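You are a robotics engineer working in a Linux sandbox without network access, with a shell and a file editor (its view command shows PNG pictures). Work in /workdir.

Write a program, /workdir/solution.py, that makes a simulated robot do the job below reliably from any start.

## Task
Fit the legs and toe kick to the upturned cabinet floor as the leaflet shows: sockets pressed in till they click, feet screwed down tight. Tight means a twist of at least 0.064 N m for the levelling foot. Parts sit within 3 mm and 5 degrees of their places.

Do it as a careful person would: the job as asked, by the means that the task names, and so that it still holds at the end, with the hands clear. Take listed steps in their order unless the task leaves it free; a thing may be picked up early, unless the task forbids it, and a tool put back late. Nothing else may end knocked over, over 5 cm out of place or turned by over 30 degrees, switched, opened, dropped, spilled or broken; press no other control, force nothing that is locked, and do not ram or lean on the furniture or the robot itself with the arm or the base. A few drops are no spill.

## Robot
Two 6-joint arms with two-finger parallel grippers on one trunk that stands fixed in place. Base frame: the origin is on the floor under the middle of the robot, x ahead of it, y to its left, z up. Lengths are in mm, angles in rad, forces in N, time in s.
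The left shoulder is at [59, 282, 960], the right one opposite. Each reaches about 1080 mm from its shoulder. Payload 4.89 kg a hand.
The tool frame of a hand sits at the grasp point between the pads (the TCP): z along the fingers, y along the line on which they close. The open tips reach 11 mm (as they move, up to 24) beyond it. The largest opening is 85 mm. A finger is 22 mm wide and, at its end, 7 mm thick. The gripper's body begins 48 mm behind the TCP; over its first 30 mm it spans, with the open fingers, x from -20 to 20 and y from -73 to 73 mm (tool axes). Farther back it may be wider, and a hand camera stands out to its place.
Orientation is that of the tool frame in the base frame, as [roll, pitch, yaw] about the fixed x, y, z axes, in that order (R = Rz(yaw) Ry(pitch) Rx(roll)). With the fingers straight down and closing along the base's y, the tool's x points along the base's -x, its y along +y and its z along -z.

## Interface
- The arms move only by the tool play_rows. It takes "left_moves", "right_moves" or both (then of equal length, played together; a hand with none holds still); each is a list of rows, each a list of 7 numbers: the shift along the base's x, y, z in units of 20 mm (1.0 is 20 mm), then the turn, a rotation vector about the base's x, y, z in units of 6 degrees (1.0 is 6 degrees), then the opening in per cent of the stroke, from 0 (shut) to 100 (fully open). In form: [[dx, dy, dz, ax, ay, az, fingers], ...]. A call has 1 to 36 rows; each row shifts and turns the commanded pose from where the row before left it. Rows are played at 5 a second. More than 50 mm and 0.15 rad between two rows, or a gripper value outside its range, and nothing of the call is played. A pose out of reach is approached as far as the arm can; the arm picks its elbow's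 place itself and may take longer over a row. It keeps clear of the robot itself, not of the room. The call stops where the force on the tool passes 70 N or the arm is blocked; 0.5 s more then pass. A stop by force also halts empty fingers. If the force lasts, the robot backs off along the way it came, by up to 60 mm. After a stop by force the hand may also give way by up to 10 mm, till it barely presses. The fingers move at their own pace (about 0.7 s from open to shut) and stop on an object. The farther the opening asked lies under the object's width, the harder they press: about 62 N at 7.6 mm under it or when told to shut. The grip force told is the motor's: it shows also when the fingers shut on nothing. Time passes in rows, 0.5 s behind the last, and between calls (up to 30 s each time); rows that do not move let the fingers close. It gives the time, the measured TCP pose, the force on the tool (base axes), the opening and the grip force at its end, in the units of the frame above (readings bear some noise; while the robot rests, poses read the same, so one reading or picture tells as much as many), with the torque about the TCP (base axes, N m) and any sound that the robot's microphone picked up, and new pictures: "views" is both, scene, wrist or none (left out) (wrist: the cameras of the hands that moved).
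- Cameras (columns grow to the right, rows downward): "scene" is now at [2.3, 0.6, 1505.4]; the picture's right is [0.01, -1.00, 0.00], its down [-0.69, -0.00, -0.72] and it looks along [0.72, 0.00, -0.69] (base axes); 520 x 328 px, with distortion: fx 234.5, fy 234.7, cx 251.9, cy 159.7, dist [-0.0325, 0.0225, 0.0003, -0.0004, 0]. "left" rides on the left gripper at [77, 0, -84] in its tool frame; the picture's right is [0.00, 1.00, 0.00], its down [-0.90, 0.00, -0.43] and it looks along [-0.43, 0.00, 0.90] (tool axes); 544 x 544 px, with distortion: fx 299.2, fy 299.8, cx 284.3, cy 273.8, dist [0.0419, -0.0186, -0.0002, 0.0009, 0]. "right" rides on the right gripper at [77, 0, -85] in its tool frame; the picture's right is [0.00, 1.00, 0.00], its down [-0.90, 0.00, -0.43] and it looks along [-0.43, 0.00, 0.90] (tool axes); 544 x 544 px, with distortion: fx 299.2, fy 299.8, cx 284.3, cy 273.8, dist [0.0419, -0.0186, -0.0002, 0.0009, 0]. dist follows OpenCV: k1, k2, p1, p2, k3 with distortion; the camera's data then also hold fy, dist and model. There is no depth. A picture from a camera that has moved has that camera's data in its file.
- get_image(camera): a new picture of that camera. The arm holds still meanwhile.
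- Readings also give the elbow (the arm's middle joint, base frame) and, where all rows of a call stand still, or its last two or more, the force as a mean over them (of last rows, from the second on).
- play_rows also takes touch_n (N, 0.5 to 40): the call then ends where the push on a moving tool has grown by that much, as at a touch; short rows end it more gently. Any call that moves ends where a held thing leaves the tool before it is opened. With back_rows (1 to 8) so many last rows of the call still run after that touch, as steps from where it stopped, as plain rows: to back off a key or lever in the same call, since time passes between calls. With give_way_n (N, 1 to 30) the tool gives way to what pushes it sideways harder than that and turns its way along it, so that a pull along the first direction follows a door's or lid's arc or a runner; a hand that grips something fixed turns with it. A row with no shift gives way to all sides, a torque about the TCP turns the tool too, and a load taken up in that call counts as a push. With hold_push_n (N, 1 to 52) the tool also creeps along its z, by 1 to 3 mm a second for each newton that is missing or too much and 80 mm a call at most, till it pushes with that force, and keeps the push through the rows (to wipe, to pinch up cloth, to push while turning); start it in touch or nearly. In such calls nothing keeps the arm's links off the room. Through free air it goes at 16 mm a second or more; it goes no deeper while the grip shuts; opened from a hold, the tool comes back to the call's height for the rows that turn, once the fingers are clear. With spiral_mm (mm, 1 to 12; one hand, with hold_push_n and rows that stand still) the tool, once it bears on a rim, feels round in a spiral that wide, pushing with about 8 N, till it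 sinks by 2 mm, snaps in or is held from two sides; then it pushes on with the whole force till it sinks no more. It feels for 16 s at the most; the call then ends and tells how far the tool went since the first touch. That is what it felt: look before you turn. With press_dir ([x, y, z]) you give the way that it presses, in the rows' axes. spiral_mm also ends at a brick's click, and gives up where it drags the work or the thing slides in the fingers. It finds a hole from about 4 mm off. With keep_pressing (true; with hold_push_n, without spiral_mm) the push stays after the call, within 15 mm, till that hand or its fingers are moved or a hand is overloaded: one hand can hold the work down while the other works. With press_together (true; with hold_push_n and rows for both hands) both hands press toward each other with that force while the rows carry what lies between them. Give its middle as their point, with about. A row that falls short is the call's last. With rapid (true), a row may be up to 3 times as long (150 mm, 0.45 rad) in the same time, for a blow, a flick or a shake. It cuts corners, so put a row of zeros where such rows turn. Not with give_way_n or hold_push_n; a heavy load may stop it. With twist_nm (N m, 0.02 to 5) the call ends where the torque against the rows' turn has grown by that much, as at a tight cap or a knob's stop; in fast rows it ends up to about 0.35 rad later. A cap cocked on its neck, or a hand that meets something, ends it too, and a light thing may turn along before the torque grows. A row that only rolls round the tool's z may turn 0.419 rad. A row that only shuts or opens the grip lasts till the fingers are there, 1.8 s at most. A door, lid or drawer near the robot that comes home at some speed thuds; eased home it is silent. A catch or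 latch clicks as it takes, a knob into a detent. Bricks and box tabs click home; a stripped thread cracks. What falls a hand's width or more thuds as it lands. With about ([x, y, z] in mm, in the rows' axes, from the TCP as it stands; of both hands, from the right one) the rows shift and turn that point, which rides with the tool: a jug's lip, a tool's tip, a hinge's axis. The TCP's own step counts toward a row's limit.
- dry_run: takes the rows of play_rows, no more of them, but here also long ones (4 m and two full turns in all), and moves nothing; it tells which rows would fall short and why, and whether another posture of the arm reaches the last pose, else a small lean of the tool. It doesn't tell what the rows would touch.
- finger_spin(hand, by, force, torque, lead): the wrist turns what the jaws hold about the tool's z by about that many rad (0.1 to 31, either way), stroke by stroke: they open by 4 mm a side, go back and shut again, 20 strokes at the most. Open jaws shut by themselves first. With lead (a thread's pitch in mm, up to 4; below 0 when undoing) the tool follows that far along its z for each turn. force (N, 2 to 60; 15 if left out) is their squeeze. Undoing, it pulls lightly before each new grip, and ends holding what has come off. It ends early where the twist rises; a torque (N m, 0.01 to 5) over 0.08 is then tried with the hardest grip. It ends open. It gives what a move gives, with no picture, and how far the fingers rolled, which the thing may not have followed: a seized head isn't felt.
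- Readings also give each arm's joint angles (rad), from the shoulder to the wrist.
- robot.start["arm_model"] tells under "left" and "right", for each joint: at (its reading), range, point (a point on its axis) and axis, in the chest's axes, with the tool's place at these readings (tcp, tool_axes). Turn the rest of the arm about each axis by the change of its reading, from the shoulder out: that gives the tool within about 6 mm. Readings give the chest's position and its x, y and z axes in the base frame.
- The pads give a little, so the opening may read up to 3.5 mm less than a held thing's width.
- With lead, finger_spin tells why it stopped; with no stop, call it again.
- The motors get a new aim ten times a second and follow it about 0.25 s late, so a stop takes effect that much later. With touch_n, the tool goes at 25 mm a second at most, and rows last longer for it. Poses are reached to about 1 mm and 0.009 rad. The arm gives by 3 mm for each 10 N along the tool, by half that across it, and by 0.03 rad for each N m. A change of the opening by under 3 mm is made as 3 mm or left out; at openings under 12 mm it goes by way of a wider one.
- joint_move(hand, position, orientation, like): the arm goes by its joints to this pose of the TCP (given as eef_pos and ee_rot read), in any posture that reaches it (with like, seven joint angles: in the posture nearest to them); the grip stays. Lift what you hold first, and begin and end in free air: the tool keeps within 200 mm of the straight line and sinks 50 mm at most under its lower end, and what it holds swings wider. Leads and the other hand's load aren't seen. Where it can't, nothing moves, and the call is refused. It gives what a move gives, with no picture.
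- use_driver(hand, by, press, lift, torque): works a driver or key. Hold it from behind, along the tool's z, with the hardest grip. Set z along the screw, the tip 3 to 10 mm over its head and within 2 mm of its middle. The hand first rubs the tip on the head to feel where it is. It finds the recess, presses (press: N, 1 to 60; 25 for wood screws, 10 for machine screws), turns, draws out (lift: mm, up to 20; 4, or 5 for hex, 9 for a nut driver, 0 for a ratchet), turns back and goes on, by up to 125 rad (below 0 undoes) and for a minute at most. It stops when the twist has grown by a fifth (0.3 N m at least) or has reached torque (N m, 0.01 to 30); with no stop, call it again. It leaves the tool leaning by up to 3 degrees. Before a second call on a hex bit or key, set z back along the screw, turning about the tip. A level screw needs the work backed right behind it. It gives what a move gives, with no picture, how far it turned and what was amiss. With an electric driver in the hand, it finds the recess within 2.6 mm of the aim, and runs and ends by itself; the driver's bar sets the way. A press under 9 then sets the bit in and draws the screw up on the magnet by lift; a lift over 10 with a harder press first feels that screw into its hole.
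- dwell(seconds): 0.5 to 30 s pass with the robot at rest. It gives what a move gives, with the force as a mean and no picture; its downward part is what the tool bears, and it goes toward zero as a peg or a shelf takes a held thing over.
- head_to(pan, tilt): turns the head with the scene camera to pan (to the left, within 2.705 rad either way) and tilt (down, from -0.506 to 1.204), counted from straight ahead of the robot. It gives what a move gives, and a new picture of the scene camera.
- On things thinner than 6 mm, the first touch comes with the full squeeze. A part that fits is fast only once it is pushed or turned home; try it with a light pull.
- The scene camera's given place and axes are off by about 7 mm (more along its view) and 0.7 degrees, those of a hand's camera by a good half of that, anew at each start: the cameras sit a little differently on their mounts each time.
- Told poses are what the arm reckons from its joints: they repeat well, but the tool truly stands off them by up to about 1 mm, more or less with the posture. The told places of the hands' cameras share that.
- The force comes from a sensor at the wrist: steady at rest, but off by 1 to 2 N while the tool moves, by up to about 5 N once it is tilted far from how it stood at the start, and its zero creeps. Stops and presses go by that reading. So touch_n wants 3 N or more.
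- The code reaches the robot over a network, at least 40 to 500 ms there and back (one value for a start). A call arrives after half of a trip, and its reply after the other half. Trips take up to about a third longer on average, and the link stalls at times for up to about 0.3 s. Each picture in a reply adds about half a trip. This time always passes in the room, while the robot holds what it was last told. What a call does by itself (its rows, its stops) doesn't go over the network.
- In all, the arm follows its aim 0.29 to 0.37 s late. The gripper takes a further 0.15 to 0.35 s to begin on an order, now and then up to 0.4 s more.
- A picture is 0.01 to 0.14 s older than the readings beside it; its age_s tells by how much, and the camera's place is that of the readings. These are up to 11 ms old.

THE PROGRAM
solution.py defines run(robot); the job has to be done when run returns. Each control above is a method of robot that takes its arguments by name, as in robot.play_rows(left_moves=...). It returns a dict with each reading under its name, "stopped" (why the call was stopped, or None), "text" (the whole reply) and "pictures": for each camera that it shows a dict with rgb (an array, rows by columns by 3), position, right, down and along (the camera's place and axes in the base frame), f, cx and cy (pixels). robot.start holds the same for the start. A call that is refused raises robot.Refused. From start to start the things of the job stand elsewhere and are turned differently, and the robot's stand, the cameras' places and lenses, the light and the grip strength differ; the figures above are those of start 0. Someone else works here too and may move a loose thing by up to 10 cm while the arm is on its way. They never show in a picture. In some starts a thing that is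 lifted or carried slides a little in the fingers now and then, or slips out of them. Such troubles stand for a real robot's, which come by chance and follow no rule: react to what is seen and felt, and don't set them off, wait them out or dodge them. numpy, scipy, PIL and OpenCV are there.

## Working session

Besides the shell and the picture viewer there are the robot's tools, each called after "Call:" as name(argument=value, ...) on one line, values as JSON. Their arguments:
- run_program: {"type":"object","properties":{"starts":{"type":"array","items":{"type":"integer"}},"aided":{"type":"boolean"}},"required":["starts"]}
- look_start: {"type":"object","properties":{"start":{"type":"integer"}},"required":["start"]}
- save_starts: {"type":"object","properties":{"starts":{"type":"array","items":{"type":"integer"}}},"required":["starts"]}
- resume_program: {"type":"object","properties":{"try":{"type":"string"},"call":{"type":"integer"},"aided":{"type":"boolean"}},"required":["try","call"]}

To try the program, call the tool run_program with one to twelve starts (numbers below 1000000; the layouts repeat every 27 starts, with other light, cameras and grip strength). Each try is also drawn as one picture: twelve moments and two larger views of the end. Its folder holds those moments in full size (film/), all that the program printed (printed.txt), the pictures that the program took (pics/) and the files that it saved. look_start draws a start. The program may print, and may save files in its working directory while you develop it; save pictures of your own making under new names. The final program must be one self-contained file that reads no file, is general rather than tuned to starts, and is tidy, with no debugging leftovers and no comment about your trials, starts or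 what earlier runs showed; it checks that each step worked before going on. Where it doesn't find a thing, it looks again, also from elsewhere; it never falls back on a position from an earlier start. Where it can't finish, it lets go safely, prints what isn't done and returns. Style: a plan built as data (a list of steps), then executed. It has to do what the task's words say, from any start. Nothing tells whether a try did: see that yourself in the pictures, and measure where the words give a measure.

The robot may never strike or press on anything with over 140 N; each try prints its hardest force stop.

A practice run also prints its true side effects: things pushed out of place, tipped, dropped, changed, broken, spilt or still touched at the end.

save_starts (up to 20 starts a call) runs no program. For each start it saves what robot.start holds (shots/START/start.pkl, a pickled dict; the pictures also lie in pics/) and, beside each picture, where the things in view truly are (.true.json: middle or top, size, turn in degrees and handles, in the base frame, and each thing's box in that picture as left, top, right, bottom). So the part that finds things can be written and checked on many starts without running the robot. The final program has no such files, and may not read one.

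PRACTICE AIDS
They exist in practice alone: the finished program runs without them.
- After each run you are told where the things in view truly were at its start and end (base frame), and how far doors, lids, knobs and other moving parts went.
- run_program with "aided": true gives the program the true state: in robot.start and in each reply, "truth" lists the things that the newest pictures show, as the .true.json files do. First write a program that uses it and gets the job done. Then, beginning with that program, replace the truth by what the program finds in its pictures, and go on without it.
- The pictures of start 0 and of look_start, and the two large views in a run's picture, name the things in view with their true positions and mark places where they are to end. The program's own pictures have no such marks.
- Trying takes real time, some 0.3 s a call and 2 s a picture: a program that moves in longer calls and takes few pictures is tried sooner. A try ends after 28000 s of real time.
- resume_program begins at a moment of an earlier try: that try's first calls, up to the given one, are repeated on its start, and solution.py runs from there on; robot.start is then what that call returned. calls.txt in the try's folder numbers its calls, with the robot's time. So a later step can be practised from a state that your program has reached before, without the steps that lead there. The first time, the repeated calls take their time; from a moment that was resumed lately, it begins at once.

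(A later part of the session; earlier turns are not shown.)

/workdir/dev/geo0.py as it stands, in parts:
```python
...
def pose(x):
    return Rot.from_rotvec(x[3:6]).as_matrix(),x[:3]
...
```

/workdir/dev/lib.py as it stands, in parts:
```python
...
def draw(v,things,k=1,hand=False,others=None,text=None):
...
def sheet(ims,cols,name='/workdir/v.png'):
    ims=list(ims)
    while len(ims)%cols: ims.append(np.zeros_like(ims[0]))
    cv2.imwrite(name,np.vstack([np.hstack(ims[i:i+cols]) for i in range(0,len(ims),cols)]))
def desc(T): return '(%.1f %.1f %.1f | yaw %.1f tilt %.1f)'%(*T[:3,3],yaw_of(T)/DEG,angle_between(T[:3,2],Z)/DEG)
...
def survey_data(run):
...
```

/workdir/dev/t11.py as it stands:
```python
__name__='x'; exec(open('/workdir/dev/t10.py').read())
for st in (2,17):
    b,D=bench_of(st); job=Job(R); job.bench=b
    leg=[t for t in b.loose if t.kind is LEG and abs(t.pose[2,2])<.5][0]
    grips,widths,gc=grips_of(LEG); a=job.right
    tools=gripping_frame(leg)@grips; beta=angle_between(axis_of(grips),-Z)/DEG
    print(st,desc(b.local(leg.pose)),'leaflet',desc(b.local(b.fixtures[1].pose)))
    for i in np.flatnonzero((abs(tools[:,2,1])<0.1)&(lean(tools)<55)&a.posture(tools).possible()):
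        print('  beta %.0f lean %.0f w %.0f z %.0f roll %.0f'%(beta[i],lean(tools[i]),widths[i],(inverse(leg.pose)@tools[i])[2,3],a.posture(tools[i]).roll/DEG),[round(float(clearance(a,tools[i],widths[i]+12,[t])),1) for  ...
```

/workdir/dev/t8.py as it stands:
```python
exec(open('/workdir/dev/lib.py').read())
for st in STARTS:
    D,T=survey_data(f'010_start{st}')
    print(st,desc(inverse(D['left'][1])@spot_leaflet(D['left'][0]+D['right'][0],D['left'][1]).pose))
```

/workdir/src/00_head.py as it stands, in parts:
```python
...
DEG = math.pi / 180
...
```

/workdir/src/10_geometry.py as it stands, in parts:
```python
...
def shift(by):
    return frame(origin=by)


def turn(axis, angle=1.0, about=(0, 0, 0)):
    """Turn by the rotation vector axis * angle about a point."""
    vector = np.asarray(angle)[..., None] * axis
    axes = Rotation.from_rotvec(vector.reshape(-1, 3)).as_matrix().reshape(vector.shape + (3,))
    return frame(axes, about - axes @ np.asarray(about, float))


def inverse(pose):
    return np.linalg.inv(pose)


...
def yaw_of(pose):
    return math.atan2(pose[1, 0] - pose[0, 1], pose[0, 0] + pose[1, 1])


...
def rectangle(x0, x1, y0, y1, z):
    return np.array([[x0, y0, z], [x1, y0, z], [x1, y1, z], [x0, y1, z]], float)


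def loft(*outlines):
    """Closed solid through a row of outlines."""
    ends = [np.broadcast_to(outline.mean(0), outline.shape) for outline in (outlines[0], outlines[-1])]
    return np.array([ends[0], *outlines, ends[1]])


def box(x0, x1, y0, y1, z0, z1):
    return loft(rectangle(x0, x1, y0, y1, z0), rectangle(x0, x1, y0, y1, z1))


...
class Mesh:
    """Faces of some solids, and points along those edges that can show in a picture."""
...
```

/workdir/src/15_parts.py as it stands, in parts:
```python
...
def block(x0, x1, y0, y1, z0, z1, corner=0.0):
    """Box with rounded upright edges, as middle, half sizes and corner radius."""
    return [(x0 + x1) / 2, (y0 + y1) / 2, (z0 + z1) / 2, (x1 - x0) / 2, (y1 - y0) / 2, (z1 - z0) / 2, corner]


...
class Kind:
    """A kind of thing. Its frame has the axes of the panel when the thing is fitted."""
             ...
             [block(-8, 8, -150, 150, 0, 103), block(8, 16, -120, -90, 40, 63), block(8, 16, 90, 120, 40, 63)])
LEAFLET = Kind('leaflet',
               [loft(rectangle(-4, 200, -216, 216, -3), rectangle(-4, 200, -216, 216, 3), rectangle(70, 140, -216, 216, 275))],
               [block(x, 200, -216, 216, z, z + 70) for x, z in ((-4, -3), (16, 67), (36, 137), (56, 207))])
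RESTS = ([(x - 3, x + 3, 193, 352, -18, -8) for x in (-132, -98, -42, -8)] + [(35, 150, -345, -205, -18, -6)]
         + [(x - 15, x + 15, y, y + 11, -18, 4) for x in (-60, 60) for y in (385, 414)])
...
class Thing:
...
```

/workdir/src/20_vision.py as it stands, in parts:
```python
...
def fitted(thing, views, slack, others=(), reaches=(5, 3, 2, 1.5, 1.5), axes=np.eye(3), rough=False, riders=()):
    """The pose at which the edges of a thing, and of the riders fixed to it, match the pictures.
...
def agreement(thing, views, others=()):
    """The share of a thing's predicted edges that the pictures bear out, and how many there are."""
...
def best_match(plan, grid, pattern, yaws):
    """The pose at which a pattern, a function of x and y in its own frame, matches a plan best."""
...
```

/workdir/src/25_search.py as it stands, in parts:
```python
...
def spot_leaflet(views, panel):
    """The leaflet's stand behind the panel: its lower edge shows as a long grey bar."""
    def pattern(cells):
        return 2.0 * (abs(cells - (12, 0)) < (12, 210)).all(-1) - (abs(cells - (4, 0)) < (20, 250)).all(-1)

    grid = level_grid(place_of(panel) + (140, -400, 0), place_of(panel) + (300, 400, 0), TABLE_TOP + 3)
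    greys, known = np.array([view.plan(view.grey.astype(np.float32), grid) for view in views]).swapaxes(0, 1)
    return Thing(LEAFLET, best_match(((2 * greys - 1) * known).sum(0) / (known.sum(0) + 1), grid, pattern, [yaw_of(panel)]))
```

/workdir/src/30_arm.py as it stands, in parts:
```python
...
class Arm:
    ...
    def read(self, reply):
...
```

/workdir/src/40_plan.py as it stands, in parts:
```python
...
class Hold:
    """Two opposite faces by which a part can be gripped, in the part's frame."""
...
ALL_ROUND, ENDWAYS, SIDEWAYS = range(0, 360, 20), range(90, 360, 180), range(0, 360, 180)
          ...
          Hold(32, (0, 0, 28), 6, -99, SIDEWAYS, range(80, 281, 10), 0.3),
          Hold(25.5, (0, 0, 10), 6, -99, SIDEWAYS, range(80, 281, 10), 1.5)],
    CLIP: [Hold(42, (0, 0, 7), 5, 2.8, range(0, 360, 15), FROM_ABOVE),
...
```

```bash
cd /workdir; cat > dev/t9.py <<'EOF'
exec(open('/workdir/dev/lib.py').read())
ims=[]
for st in (2,4,17,14):
    D,T=survey_data(f'010_start{st}'); V=D['left'][0]+D['right'][0]
    lf=spot_leaflet(V,D['left'][1]); best=[]
    for w in (208,210,212):
      K=Kind('x',[box(0,1,-w,w,0,297)],[]); K.__dict__['mesh']=Mesh(K.solids,3)
      for ln in (18,24):
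        t=Thing(K,shift(-3*Z)@lf.pose@turn(Y,ln*DEG))
        t.pose=fitted(t,V,[8,8,1,.1*DEG,6*DEG,.3*DEG],(),(10,8,5,3,2,1.5)); best.append((agreement(t,V)[0],w,t))
    m,w,t=max(best,key=lambda b:b[0]); print(st,round(m,2),w,desc(inverse(D['left'][1])@t.pose),desc(inverse(D['left'][1])@lf.pose))
    if st in(2,17):
        for side,i in (('right',1),('right',7)): ims.append(draw(D[side][0][i],[t]))
sheet(ims,4)
EOF
python dev/t9.py
```

```text
2 0.82 210 (195.2 -22.0 -23.2 | yaw 0.3 tilt 29.6) (196.0 -17.7 -25.0 | yaw -0.0 tilt 0.0)
4 0.88 210 (193.1 -0.8 -22.4 | yaw 0.0 tilt 30.9) (194.0 0.5 -25.0 | yaw -0.0 tilt 0.0)
17 0.84 210 (194.0 -0.3 -22.5 | yaw -0.1 tilt 27.9) (196.0 -0.5 -25.0 | yaw 0.0 tilt 0.0)
14 0.84 210 (195.1 -47.7 -22.6 | yaw 0.1 tilt 29.8) (195.9 -48.4 -25.0 | yaw 0.0 tilt 0.0)
```

View /workdir/v.png

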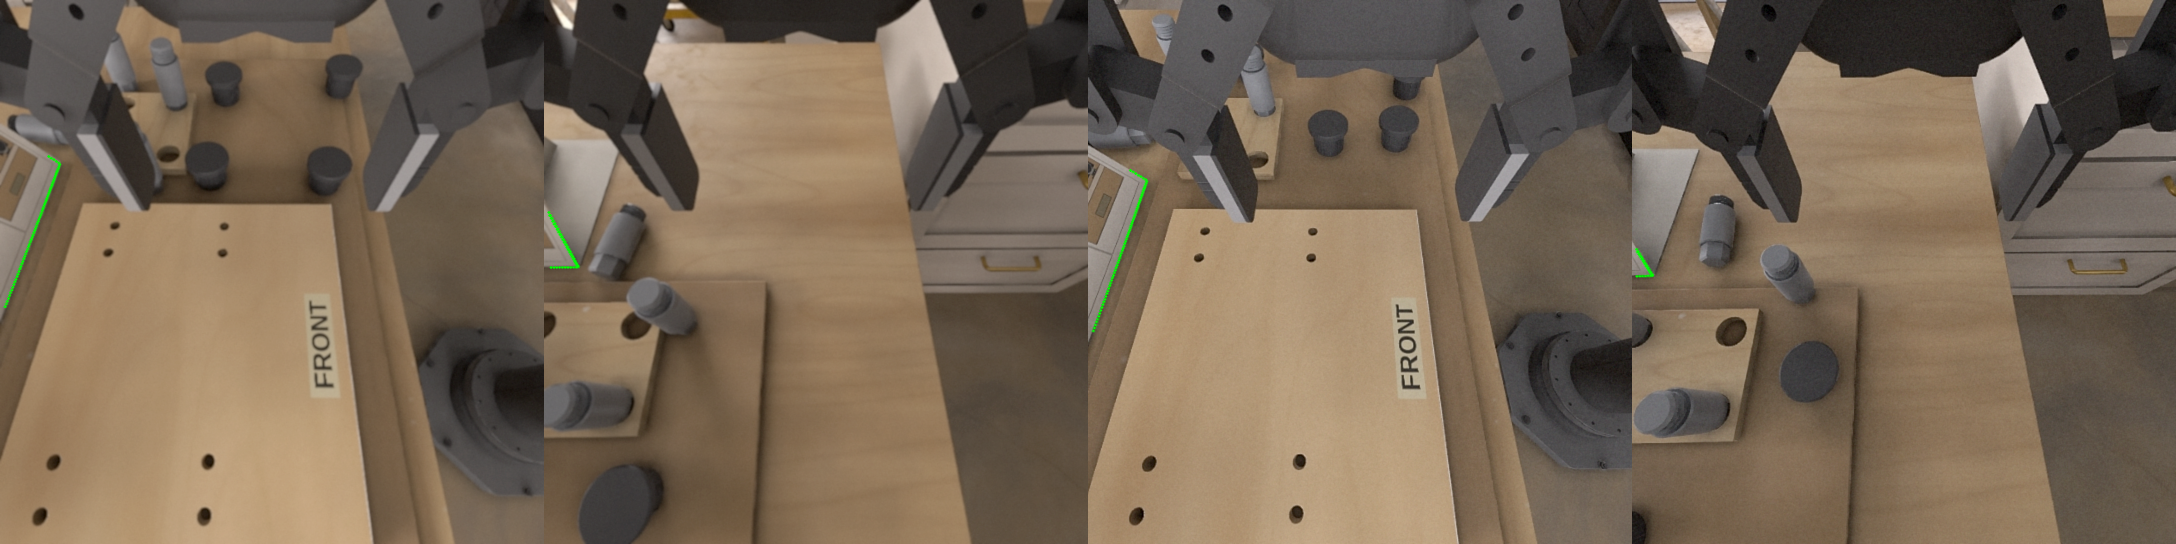

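```bash
cd /workdir; python - <<'EOF'
p='src/15_parts.py'; s=open(p).read()
a=s.index("LEAFLET = Kind("); b=s.index("RESTS = (")
s=s[:a]+"""LEAFLET = Kind('leaflet',
               [loft(*(rectangle(0, depth, -210, 210, z) for depth, z in ((5, 0), (170, 93), (5, 297))))],
               [block(-2, 170, -212, 212, -5, 305)])
"""+s[b:]
open(p,'w').write(s)
p='src/25_search.py'; s=open(p).read()
s=s.replace('''    return Thing(LEAFLET, best_match(((2 * greys - 1) * known).sum(0) / (known.sum(0) + 1), grid, pattern, [yaw_of(panel)]))
''','''    edge = best_match(((2 * greys - 1) * known).sum(0) / (known.sum(0) + 1), grid, pattern, [yaw_of(panel)])
    leaflet = Thing(LEAFLET, edge @ turn(Y, 30 * DEG))
    return Thing(LEAFLET, fitted(leaflet, views, [3, 8, 0.5, 0.1 * DEG, 0.3 * DEG, 0.3 * DEG], (), (10, 8, 5, 3)))
''').replace("TABLE_TOP + 3)\n    greys","TABLE_TOP + 5)\n    greys").replace('''"""The leaflet's stand behind the panel: its lower edge shows as a long grey bar."""''','''"""The leaflet on its slanting stand behind the panel: its lower edge shows as a long grey bar."""''')
open(p,'w').write(s)
p='src/40_plan.py'; s=open(p).read()
s=s.replace("Hold(25.5, (0, 0, 10), 6, -99, SIDEWAYS, range(80, 281, 10), 1.5)","Hold(25.5, (0, 0, 7), 5, -99, SIDEWAYS, range(80, 281, 10), 2.0)")
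open(p,'w').write(s)
EOF
python dev/t11.py; python dev/t8.py 2>&1 | tail -12 | cut -c1-60 | paste - - 
```

```text
2 (179.2 -270.4 -12.2 | yaw -4.8 tilt 90.0) leaflet (195.5 -22.3 -23.5 | yaw 0.1 tilt 30.0)
  beta 120 lean 30 w 32 z 38 roll 9 [5.5, -10.2, 30.0] 30.0
  beta 110 lean 20 w 32 z 41 roll 10 [6.6, -13.4, 30.0] 30.0
  beta 100 lean 10 w 32 z 43 roll 10 [7.9, -12.1, 30.0] 30.0
  beta 140 lean 50 w 32 z 15 roll 8 [-22.8, 5.8, 30.0] 5.3
  beta 130 lean 40 w 32 z 17 roll 9 [2.4, 5.1, 30.0] 29.3
  beta 120 lean 30 w 32 z 19 roll 10 [7.2, 2.6, 30.0] 30.0
  beta 110 lean 20 w 32 z 22 roll 10 [8.4, 0.2, 30.0] 30.0
  beta 100 lean 10 w 32 z 25 roll 10 [9.8, -4.0, 30.0] 30.0
  beta 100 lean 10 w 26 z 4 roll -170 [0.5, 10.3, 30.0] 30.0
  beta 110 lean 20 w 26 z 1 roll -170 [-0.9, 10.9, 30.0] 30.0
  beta 140 lean 50 w 26 z -7 roll 8 [-21.8, 12.9, 30.0] 9.2
  beta 130 lean 40 w 26 z -5 roll 9 [-0.8, 12.9, 30.0] 9.5
  beta 120 lean 30 w 26 z -2 roll 10 [-1.9, 11.8, 30.0] 25.5
  beta 110 lean 20 w 26 z 1 roll 10 [-0.9, 10.9, 30.0] 30.0
  beta 100 lean 10 w 26 z 4 roll 10 [0.5, 10.3, 30.0] 30.0
  beta 90 lean 0 w 26 z 7 roll 10 [2.1, 8.1, 30.0] 30.0
17 (202.9 -280.4 -12.1 | yaw 3.1 tilt 88.9) leaflet (193.8 0.1 -22.2 | yaw -0.0 tilt 30.1)
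  beta 120 lean 31 w 32 z 38 roll -4 [6.3, 4.8, 30.0] 30.0
  beta 110 lean 21 w 32 z 41 roll -4 [7.4, 0.5, 30.0] 30.0
  beta 140 lean 51 w 32 z 15 roll -3 [-25.1, 16.2, 30.0] -3.0
  beta 130 lean 41 w 32 z 17 roll -4 [0.2, 14.2, 30.0] 30.0
  beta 120 lean 31 w 32 z 19 roll -4 [7.6, 12.0, 30.0] 30.0
  beta 110 lean 21 w 32 z 22 roll -4 [8.9, 10.0, 30.0] 30.0
  beta 100 lean 11 w 32 z 25 roll -4 [10.2, 5.4, 30.0] 30.0
  beta 140 lean 51 w 26 z -7 roll -3 [-24.6, 30.0, 30.0] 0.0
  beta 130 lean 41 w 26 z -5 roll -4 [0.9, 29.5, 30.0] 30.0
  beta 120 lean 31 w 26 z -2 roll -4 [7.8, 26.2, 30.0] 30.0
  beta 110 lean 21 w 26 z 1 roll -4 [9.1, 22.3, 30.0] 30.0
  beta 100 lean 11 w 26 z 4 roll -4 [10.5, 18.4, 30.0] 30.0
1 (194.1 -0.1 -22.8 | yaw -0.0 tilt 29.9)	2 (195.2 -22.1 -23.3 | yaw 0.1 tilt 30.0)
4 (193.5 -0.8 -22.9 | yaw -0.0 tilt 30.2)	5 (193.0 1.0 -22.2 | yaw -0.2 tilt 30.0)
6 (193.4 0.6 -21.8 | yaw 0.0 tilt 29.8)	8 (195.8 20.6 -22.7 | yaw -1.1 tilt 29.9)
11 (192.7 0.8 -22.0 | yaw -0.2 tilt 29.7)	12 (192.8 1.1 -22.5 | yaw -0.0 tilt 29.6)
13 (193.6 0.2 -22.0 | yaw 0.1 tilt 30.3)	14 (194.9 -47.9 -22.4 | yaw 0.2 tilt 29.9)
17 (193.7 0.1 -22.2 | yaw -0.1 tilt 30.1)	20 (197.3 15.4 -22.8 | yaw 0.2 tilt 30.2)
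```

```bash
cd /workdir; ls -la src dev; wc -l src/*.py
```

```text
dev:
total 148
drwxr-xr-x 2 agent agent 4096 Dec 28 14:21 .
drwxr-xr-x 9 agent agent 4096 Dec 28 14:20 ..
-rw-r--r-- 1 agent agent 5160 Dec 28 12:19 base.py
-rw-r--r-- 1 agent agent 2304 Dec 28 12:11 cal1.py
-rw-r--r-- 1 agent agent  877 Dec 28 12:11 crop.py
-rw-r--r-- 1 agent agent 1442 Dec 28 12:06 e1.py
-rw-r--r-- 1 agent agent 1283 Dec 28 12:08 e2.py
-rw-r--r-- 1 agent agent 1718 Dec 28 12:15 e3.py
-rw-r--r-- 1 agent agent 2071 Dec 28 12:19 e4.py
-rw-r--r-- 1 agent agent 1482 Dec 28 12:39 e5.py
-rw-r--r-- 1 agent agent 2539 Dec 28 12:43 e6.py
-rw-r--r-- 1 agent agent  940 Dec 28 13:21 e7.py
-rw-r--r-- 1 agent agent 1379 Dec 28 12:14 fit1.py
-rw-r--r-- 1 agent agent 1458 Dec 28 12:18 fit2.py
-rw-r--r-- 1 agent agent 1587 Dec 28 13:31 fit3.py
-rw-r--r-- 1 agent agent 6352 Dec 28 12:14 geo0.py
-rw-r--r-- 1 agent agent 3881 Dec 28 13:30 lib.py
-rw-r--r-- 1 agent agent  623 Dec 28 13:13 m1.py
-rw-r--r-- 1 agent agent  843 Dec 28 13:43 odd.py
-rw-r--r-- 1 agent agent  759 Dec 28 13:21 rec.py
-rw-r--r-- 1 agent agent  638 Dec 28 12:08 show.py
-rw-r--r-- 1 agent agent 1314 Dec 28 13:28 t1.py
-rw-r--r-- 1 agent agent 3243 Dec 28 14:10 t10.py
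-rw-r--r-- 1 agent agent  837 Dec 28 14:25 t11.py
-rw-r--r-- 1 agent agent  867 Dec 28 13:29 t2.py
-rw-r--r-- 1 agent agent 1703 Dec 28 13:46 t3.py
-rw-r--r-- 1 agent agent  696 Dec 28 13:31 t4.py
-rw-r--r-- 1 agent agent  916 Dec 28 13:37 t5.py
-rw-r--r-- 1 agent agent  487 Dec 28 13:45 t6.py
-rw-r--r-- 1 agent agent  904 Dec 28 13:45 t7.py
-rw-r--r-- 1 agent agent  198 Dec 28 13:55 t8.py
-rw-r--r-- 1 agent agent  735 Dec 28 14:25 t9.py
-rw-r--r-- 1 agent agent  761 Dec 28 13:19 t_arm.py
-rw-r--r-- 1 agent agent  970 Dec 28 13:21 t_cal.py
-rw-r--r-- 1 agent agent  848 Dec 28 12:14 t_ik.py

src:
total 96
drwxr-xr-x 2 agent agent  4096 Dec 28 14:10 .
drwxr-xr-x 9 agent agent  4096 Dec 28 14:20 ..
-rw-r--r-- 1 agent agent   994 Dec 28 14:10 00_head.py
-rw-r--r-- 1 agent agent  5884 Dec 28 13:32 10_geometry.py
-rw-r--r-- 1 agent agent  6270 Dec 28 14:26 15_parts.py
-rw-r--r-- 1 agent agent 11324 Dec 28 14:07 20_vision.py
-rw-r--r-- 1 agent agent  7539 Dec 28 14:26 25_search.py
-rw-r--r-- 1 agent agent  6211 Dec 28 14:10 30_arm.py
-rw-r--r-- 1 agent agent 15842 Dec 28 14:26 40_plan.py
-rw-r--r-- 1 agent agent 21812 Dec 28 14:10 50_job.py
   31 src/00_head.py
  150 src/10_geometry.py
  132 src/15_parts.py
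  219 src/20_vision.py
  148 src/25_search.py
  123 src/30_arm.py
  306 src/40_plan.py
  425 src/50_job.py
 1534 total
```

```bash
cd /workdir; cat src/00_head.py src/10_geometry.py src/15_parts.py
```

```text
"""Fits sockets, legs, clips, feet and the toe kick to the upturned cabinet floor.

The hand cameras find every part by fitting its shape to the edges in their pictures. Each part is then
gripped in a way that suits both where it lies and where it goes, measured again in the hand, put in by
feel, and checked. Lengths are in mm, angles in rad, forces in N; a pose is a 4 x 4 matrix.
"""
import copy
import itertools
import math
from dataclasses import dataclass
from functools import cached_property, lru_cache

import cv2
import numpy as np
from scipy import ndimage
from scipy.optimize import least_squares
from scipy.spatial.transform import Rotation

DEG = math.pi / 180
X, Y, Z = np.eye(3)
TABLE_TOP, MAT_TOP, PANEL_TOP = 740.0, 750.0, 768.0


class Setback(Exception):
    """An action did not come off. The step may be tried again, after a look around the point, if one is given."""

    def __init__(self, what, point=None):
        super().__init__(what)
        self.point = point


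# ---------------------------------------------------------------- poses

def length(v):
    return np.linalg.norm(v, axis=-1)


def unit(v):
    return v / np.maximum(length(v), 1e-12)[..., None]


def angle_between(a, b):
    return np.arctan2(length(np.cross(a, b)), (a * b).sum(-1))


def frame(axes=np.eye(3), origin=(0, 0, 0)):
    """Pose, or stack of poses, with these axes (as columns) and this origin."""
    axes, origin = np.asarray(axes, float), np.asarray(origin, float)
    pose = np.zeros(np.broadcast_shapes(axes.shape[:-2], origin.shape[:-1]) + (4, 4))
    pose[..., :3, :3], pose[..., :3, 3], pose[..., 3, 3] = axes, origin, 1
    return pose


def shift(by):
    return frame(origin=by)


def turn(axis, angle=1.0, about=(0, 0, 0)):
    """Turn by the rotation vector axis * angle about a point."""
    vector = np.asarray(angle)[..., None] * axis
    axes = Rotation.from_rotvec(vector.reshape(-1, 3)).as_matrix().reshape(vector.shape + (3,))
    return frame(axes, about - axes @ np.asarray(about, float))


def inverse(pose):
    return np.linalg.inv(pose)


def carried(pose, points):
    """Points given in a pose's frame, expressed in the outer frame."""
    return points @ np.swapaxes(pose[..., :3, :3], -1, -2) + pose[..., None, :3, 3]


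def place_of(pose):
    return pose[..., :3, 3]


def axis_of(pose):
    return pose[..., :3, 2]


def yaw_of(pose):
    return math.atan2(pose[1, 0] - pose[0, 1], pose[0, 0] + pose[1, 1])


def turn_between(a, b):
    """Rotation vector that takes the axes of a to those of b."""
    return Rotation.from_matrix(b[..., :3, :3] @ np.swapaxes(a[..., :3, :3], -1, -2)).as_rotvec()


def swing(a, b):
    """Shortest turn that takes direction a to direction b."""
    return turn(unit(np.cross(a, b) + 1e-9 * X), angle_between(a, b))


def wrapped(angle, period=2 * math.pi):
    return (angle + period / 2) % period - period / 2


# ---------------------------------------------------------------- shapes

def circle(radius, z, x=0.0, y=0.0, count=24):
    a = np.arange(count) * 2 * math.pi / count
    return np.c_[x + radius * np.cos(a), y + radius * np.sin(a), np.full(count, z)]


def hexagon(across, z, count=24):
    """Hexagon with two flats facing along y, drawn with as many points as a circle."""
    a = np.arange(count) * 2 * math.pi / count
    points = circle(across / 2, z, count=count)
    points[:, :2] /= np.cos(wrapped(a - math.pi / 2, math.pi / 3))[:, None]
    return points


def rectangle(x0, x1, y0, y1, z):
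    return np.array([[x0, y0, z], [x1, y0, z], [x1, y1, z], [x0, y1, z]], float)


def loft(*outlines):
    """Closed solid through a row of outlines."""
    ends = [np.broadcast_to(outline.mean(0), outline.shape) for outline in (outlines[0], outlines[-1])]
    return np.array([ends[0], *outlines, ends[1]])


def box(x0, x1, y0, y1, z0, z1):
    return loft(rectangle(x0, x1, y0, y1, z0), rectangle(x0, x1, y0, y1, z1))


def rod(radius, z0, z1, x=0.0, y=0.0, count=24):
    return loft(circle(radius, z0, x, y, count), circle(radius, z1, x, y, count))


def lathed(*profile):
    return loft(*(circle(radius, z) for radius, z in profile))


class Mesh:
    """Faces of some solids, and points along those edges that can show in a picture."""

    def __init__(self, solids, spacing=2.0):
        quads, edges, sides, first = [], [], [], 0
        for solid in solids:
            beside = np.roll(solid, -1, 1)
            quads.append(np.stack([solid[:-1], beside[:-1], beside[1:], solid[1:]], 2).reshape(-1, 4, 3))
            face = first + np.arange(len(quads[-1])).reshape(len(solid) - 1, -1)
            first += face.size
            for ends, axis in ((solid[1:], 1), (beside[:-1], 0)):
                edges.append(np.stack([solid[:-1], ends], 2).reshape(-1, 2, 3))
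                sides.append(np.c_[np.roll(face, 1, axis).ravel(), face.ravel()])
        quads, edges, sides = np.vstack(quads), np.vstack(edges), np.vstack(sides)
        self.normals = unit(np.cross(quads[:, 2] - quads[:, 0], quads[:, 3] - quads[:, 1]))
        self.levels = (self.normals * quads.mean(1)).sum(1)
        self.fences = np.cross(self.normals[:, None], np.roll(quads, -1, 1) - quads)
        self.fence_levels = (self.fences * quads).sum(2)
        run = edges[:, 1] - edges[:, 0]
        flatness = (self.normals[sides[:, 0]] * self.normals[sides[:, 1]]).sum(1)
        counts = np.where((length(run) > 0.3) & (flatness < 0.9999), np.ceil(length(run) / spacing), 0)
        edge = np.repeat(np.arange(len(edges)), counts.astype(int))
        along = np.concatenate([(np.arange(count) + 0.5) / count for count in counts if count])
        self.points = edges[edge, 0] + run[edge] * along[:, None]
        self.tangents, self.sides = unit(run[edge]), sides[edge]
        self.creases = np.select([flatness < 0.55, flatness < 0.85], [0.8, 0.3])[edge]

    def hides(self, eye, points):
        facing = self.normals @ eye > self.levels
        normals, fences, rays = self.normals[facing], self.fences[facing], points - eye
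        reach = (self.levels[facing] - normals @ eye) / np.minimum(rays @ normals.T, -1e-9)
        ray, face = np.nonzero(reach < 1 - 0.5 / length(rays)[:, None])
        hits = eye + rays[ray] * reach[ray, face, None]
        inside = np.einsum('ijk,ik->ij', fences[face], hits) >= self.fence_levels[facing][face] - 1e-6
        return np.bincount(ray[inside.all(1)], minlength=len(points)) > 0

    def shown(self, eye):
        """Points, directions and weights (1 on an outline) of the edges seen from a point of the mesh's frame."""
        facing = (self.normals @ eye > self.levels)[self.sides]
        weights = np.where(facing[:, 0] != facing[:, 1], 1.0, self.creases * facing[:, 0])
        index = np.flatnonzero(weights)
        index = index[~self.hides(eye, self.points[index])]
        return self.points[index], self.tangents[index], weights[index]


def skin(solids, spacing):
    """Points spread over the surfaces of some solids."""
    points = []
    for solid in solids:
        for low, high in zip(solid, solid[1:]):
            rise = np.linspace(0, 1, math.ceil(length(high - low).max() / spacing) + 1)[:, None, None]
            rings = low + rise * (high - low)
            run = np.roll(rings, -1, 1) - rings
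            for part in np.linspace(0, 1, math.ceil(length(run).max() / spacing) + 1)[:-1]:
                points.append((rings + part * run).reshape(-1, 3))
    points = np.vstack(points)
    return points[np.unique((points / (0.6 * spacing)).round(), axis=0, return_index=True)[1]]


def block(x0, x1, y0, y1, z0, z1, corner=0.0):
    """Box with rounded upright edges, as middle, half sizes and corner radius."""
    return [(x0 + x1) / 2, (y0 + y1) / 2, (z0 + z1) / 2, (x1 - x0) / 2, (y1 - y0) / 2, (z1 - z0) / 2, corner]


def drum(radius, z0, z1):
    return block(-radius, radius, -radius, radius, z0, z1, radius)


@dataclass(eq=False)
class Kind:
    """A kind of thing. Its frame has the axes of the panel when the thing is fitted."""
    name: str
    solids: list            # what it looks like
    blocks: list            # what the hand has to keep clear of
    symmetry: int = 1       # turns about z that leave it alike; 0 if it is round

    @cached_property
    def mesh(self):
        return Mesh(self.solids, spacing=max(2.0, self.size / 35))

    @cached_property
    def cloud(self):
        return skin(self.solids, max(8.0, self.size / 10))

    @cached_property
    def corners(self):
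        return np.vstack([solid.reshape(-1, 3) for solid in self.solids])

    @cached_property
    def middle(self):
        return (self.corners.min(0) + self.corners.max(0)) / 2

    @cached_property
    def size(self):
        return length(self.corners - self.middle).max()


STATIONS = {'front left': (-20, 105), 'front right': (-20, -105), 'rear left': (95, 105), 'rear right': (95, -105)}
PEG_HOLES = [(x, y + aside) for x, y in STATIONS.values() for aside in (-16, 16)]

PANEL = Kind('panel',
             [box(-135, 135, -150, 150, -18, 0)] + [rod(5, -1, 0.01, x, y, 12) for x, y in PEG_HOLES],
             [block(-135, 135, -150, 150, -18, 0)])
SOCKET = Kind('socket',
              [loft(*(rectangle(-24 + cut, 24 - cut, -30 + cut, 30 - cut, z)
                      for cut, z in ((1, 0), (0, 1), (0, 4), (1, 5)))),
               loft(circle(19.5, 5), circle(19.5, 30), hexagon(24.8, 30), hexagon(33, 29)),
               rod(4.5, -10, 0, 0, -16, 8), rod(4.5, -10, 0, 0, 16, 8)],
              [block(-24, 24, -30, 30, 0, 5), drum(20, 5, 30), block(-5, 5, -21, 21, -10, 0, 5)], symmetry=2)
LEG = Kind('leg',
           [loft(hexagon(24, 0.5), hexagon(24, 19.7)), lathed((16, 19.7), (16, 67.3), (14.7, 68.6)),
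            lathed((13, 68.6), (13, 82.5), (10.8, 84.7))],
           [drum(14, 0, 19.5), drum(16, 19.5, 69), drum(13, 69, 85)], symmetry=6)
CLIP = Kind('clip',
            [np.array([circle(16.5, 0), circle(21.1, 0), circle(21.1, 13.8), circle(16.5, 13.8), circle(16.5, 0)]),
             box(-30.7, -18.6, -11, 11, 0, 7.3),
             loft(rectangle(-35.3, -30.7, -11.1, 11.1, 0), rectangle(-35.3, -30.7, -11.1, 11.1, 23.7),
                  rectangle(-34.1, -32.1, -6.1, 6.1, 34))],
            [drum(21, 0, 14), block(-31, -18, -11, 11, 0, 7.5), block(-35.5, -30.5, -11, 11, 0, 34)])
FOOT = Kind('foot',
            [lathed((17.8, 0), (19.3, 4), (19.3, 29)), lathed((25, 29), (25, 34.5), (23.4, 36))],
            [drum(20, 0, 29), drum(25, 29, 36)], symmetry=0)
BOARD = Kind('toe kick',
             [box(-7.8, 7.8, -149.7, 149.7, 0, 103), box(7.8, 15.5, -120, -90, 40, 62.5), box(7.8, 15.5, 90, 120, 40, 62.5)],
             [block(-8, 8, -150, 150, 0, 103), block(8, 16, -120, -90, 40, 63), block(8, 16, 90, 120, 40, 63)])
LEAFLET = Kind('leaflet',
               [loft(*(rectangle(0, depth, -210, 210, z) for depth, z in ((5, 0), (170, 93), (5, 297))))],
               [block(-2, 170, -212, 212, -5, 305)])
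RESTS = ([(x - 3, x + 3, 193, 352, -18, -8) for x in (-132, -98, -42, -8)] + [(35, 150, -345, -205, -18, -6)]
         + [(x - 15, x + 15, y, y + 11, -18, 4) for x in (-60, 60) for y in (385, 414)])
TABLE = Kind('table',
             [box(*rest) for rest in RESTS],
             [block(*rest) for rest in RESTS] + [block(-175, 175, -440, 440, -28, -18), block(-300, 600, -700, 700, -128, -28)])


@dataclass(eq=False)
class Thing:
    kind: Kind
    pose: np.ndarray
    merit: float = 1.0      # how well the pictures bear it out

    @property
    def middle(self):
        return carried(self.pose, self.kind.middle[None])[0]


def finger_tip(width):
    """How far the finger tips reach beyond the TCP at this opening."""
    return math.sqrt(57.15 ** 2 - (width / 2 - 5) ** 2) - 32.7


@lru_cache(maxsize=None)
def gripper(width):
    """The fingers, their links and the palm, in the tool's frame."""
    tip, gap = finger_tip(width), width / 2
    solids = [box(-20, 20, -42, 42, -100, -48)]
    for side in (1, -1):
        for sections in ([(11, gap, gap + 14, tip - 38), (11, gap, gap + 12, tip - 14), (11, gap, gap + 7.5, tip)],
                         [(20, 6, 70, -75), (20, gap + 9, gap + 33, tip - 45), (14, gap + 4, gap + 19, tip - 32)]):
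            solids.append(loft(*(rectangle(-x, x, *sorted((side * y0, side * y1)), z) for x, y0, y1, z in sections)))
    return Kind('gripper', solids, [])


@lru_cache(maxsize=None)
def hand_balls(width):
    """Balls (x, y, z, radius) that cover the hand, its camera and its cable plug, in the tool's frame."""
    tip, gap = finger_tip(width), width / 2
    half = [(x, gap + y, tip - back, 2) for x in (-9, 0, 9)
            for y, back in ((2, 2), (5.5, 2), (2, 10), (9, 10), (2, 20), (11, 20), (2, 32))]
    half += [(x, y, z, radius) for x in (-7, 7)
             for y, z, radius in ((gap + 13, tip - 32, 8), (gap + 22, tip - 46, 13), (gap / 2 + 40, tip / 2 - 58, 15),
                                  (55, -72, 17), (26, -66, 21))]
    half += [(72, 8, -99, 24), (88, 8, -99, 24), (-40, 8, -92, 22), (-40, 8, -108, 22)]
    middle = [(0, 0, -68, 22), (0, 0, -118, 45), (0, 0, -155, 45), (0, 0, -195, 48)]
    return np.vstack([half, np.multiply(half, (1, -1, 1, 1)), middle])
```

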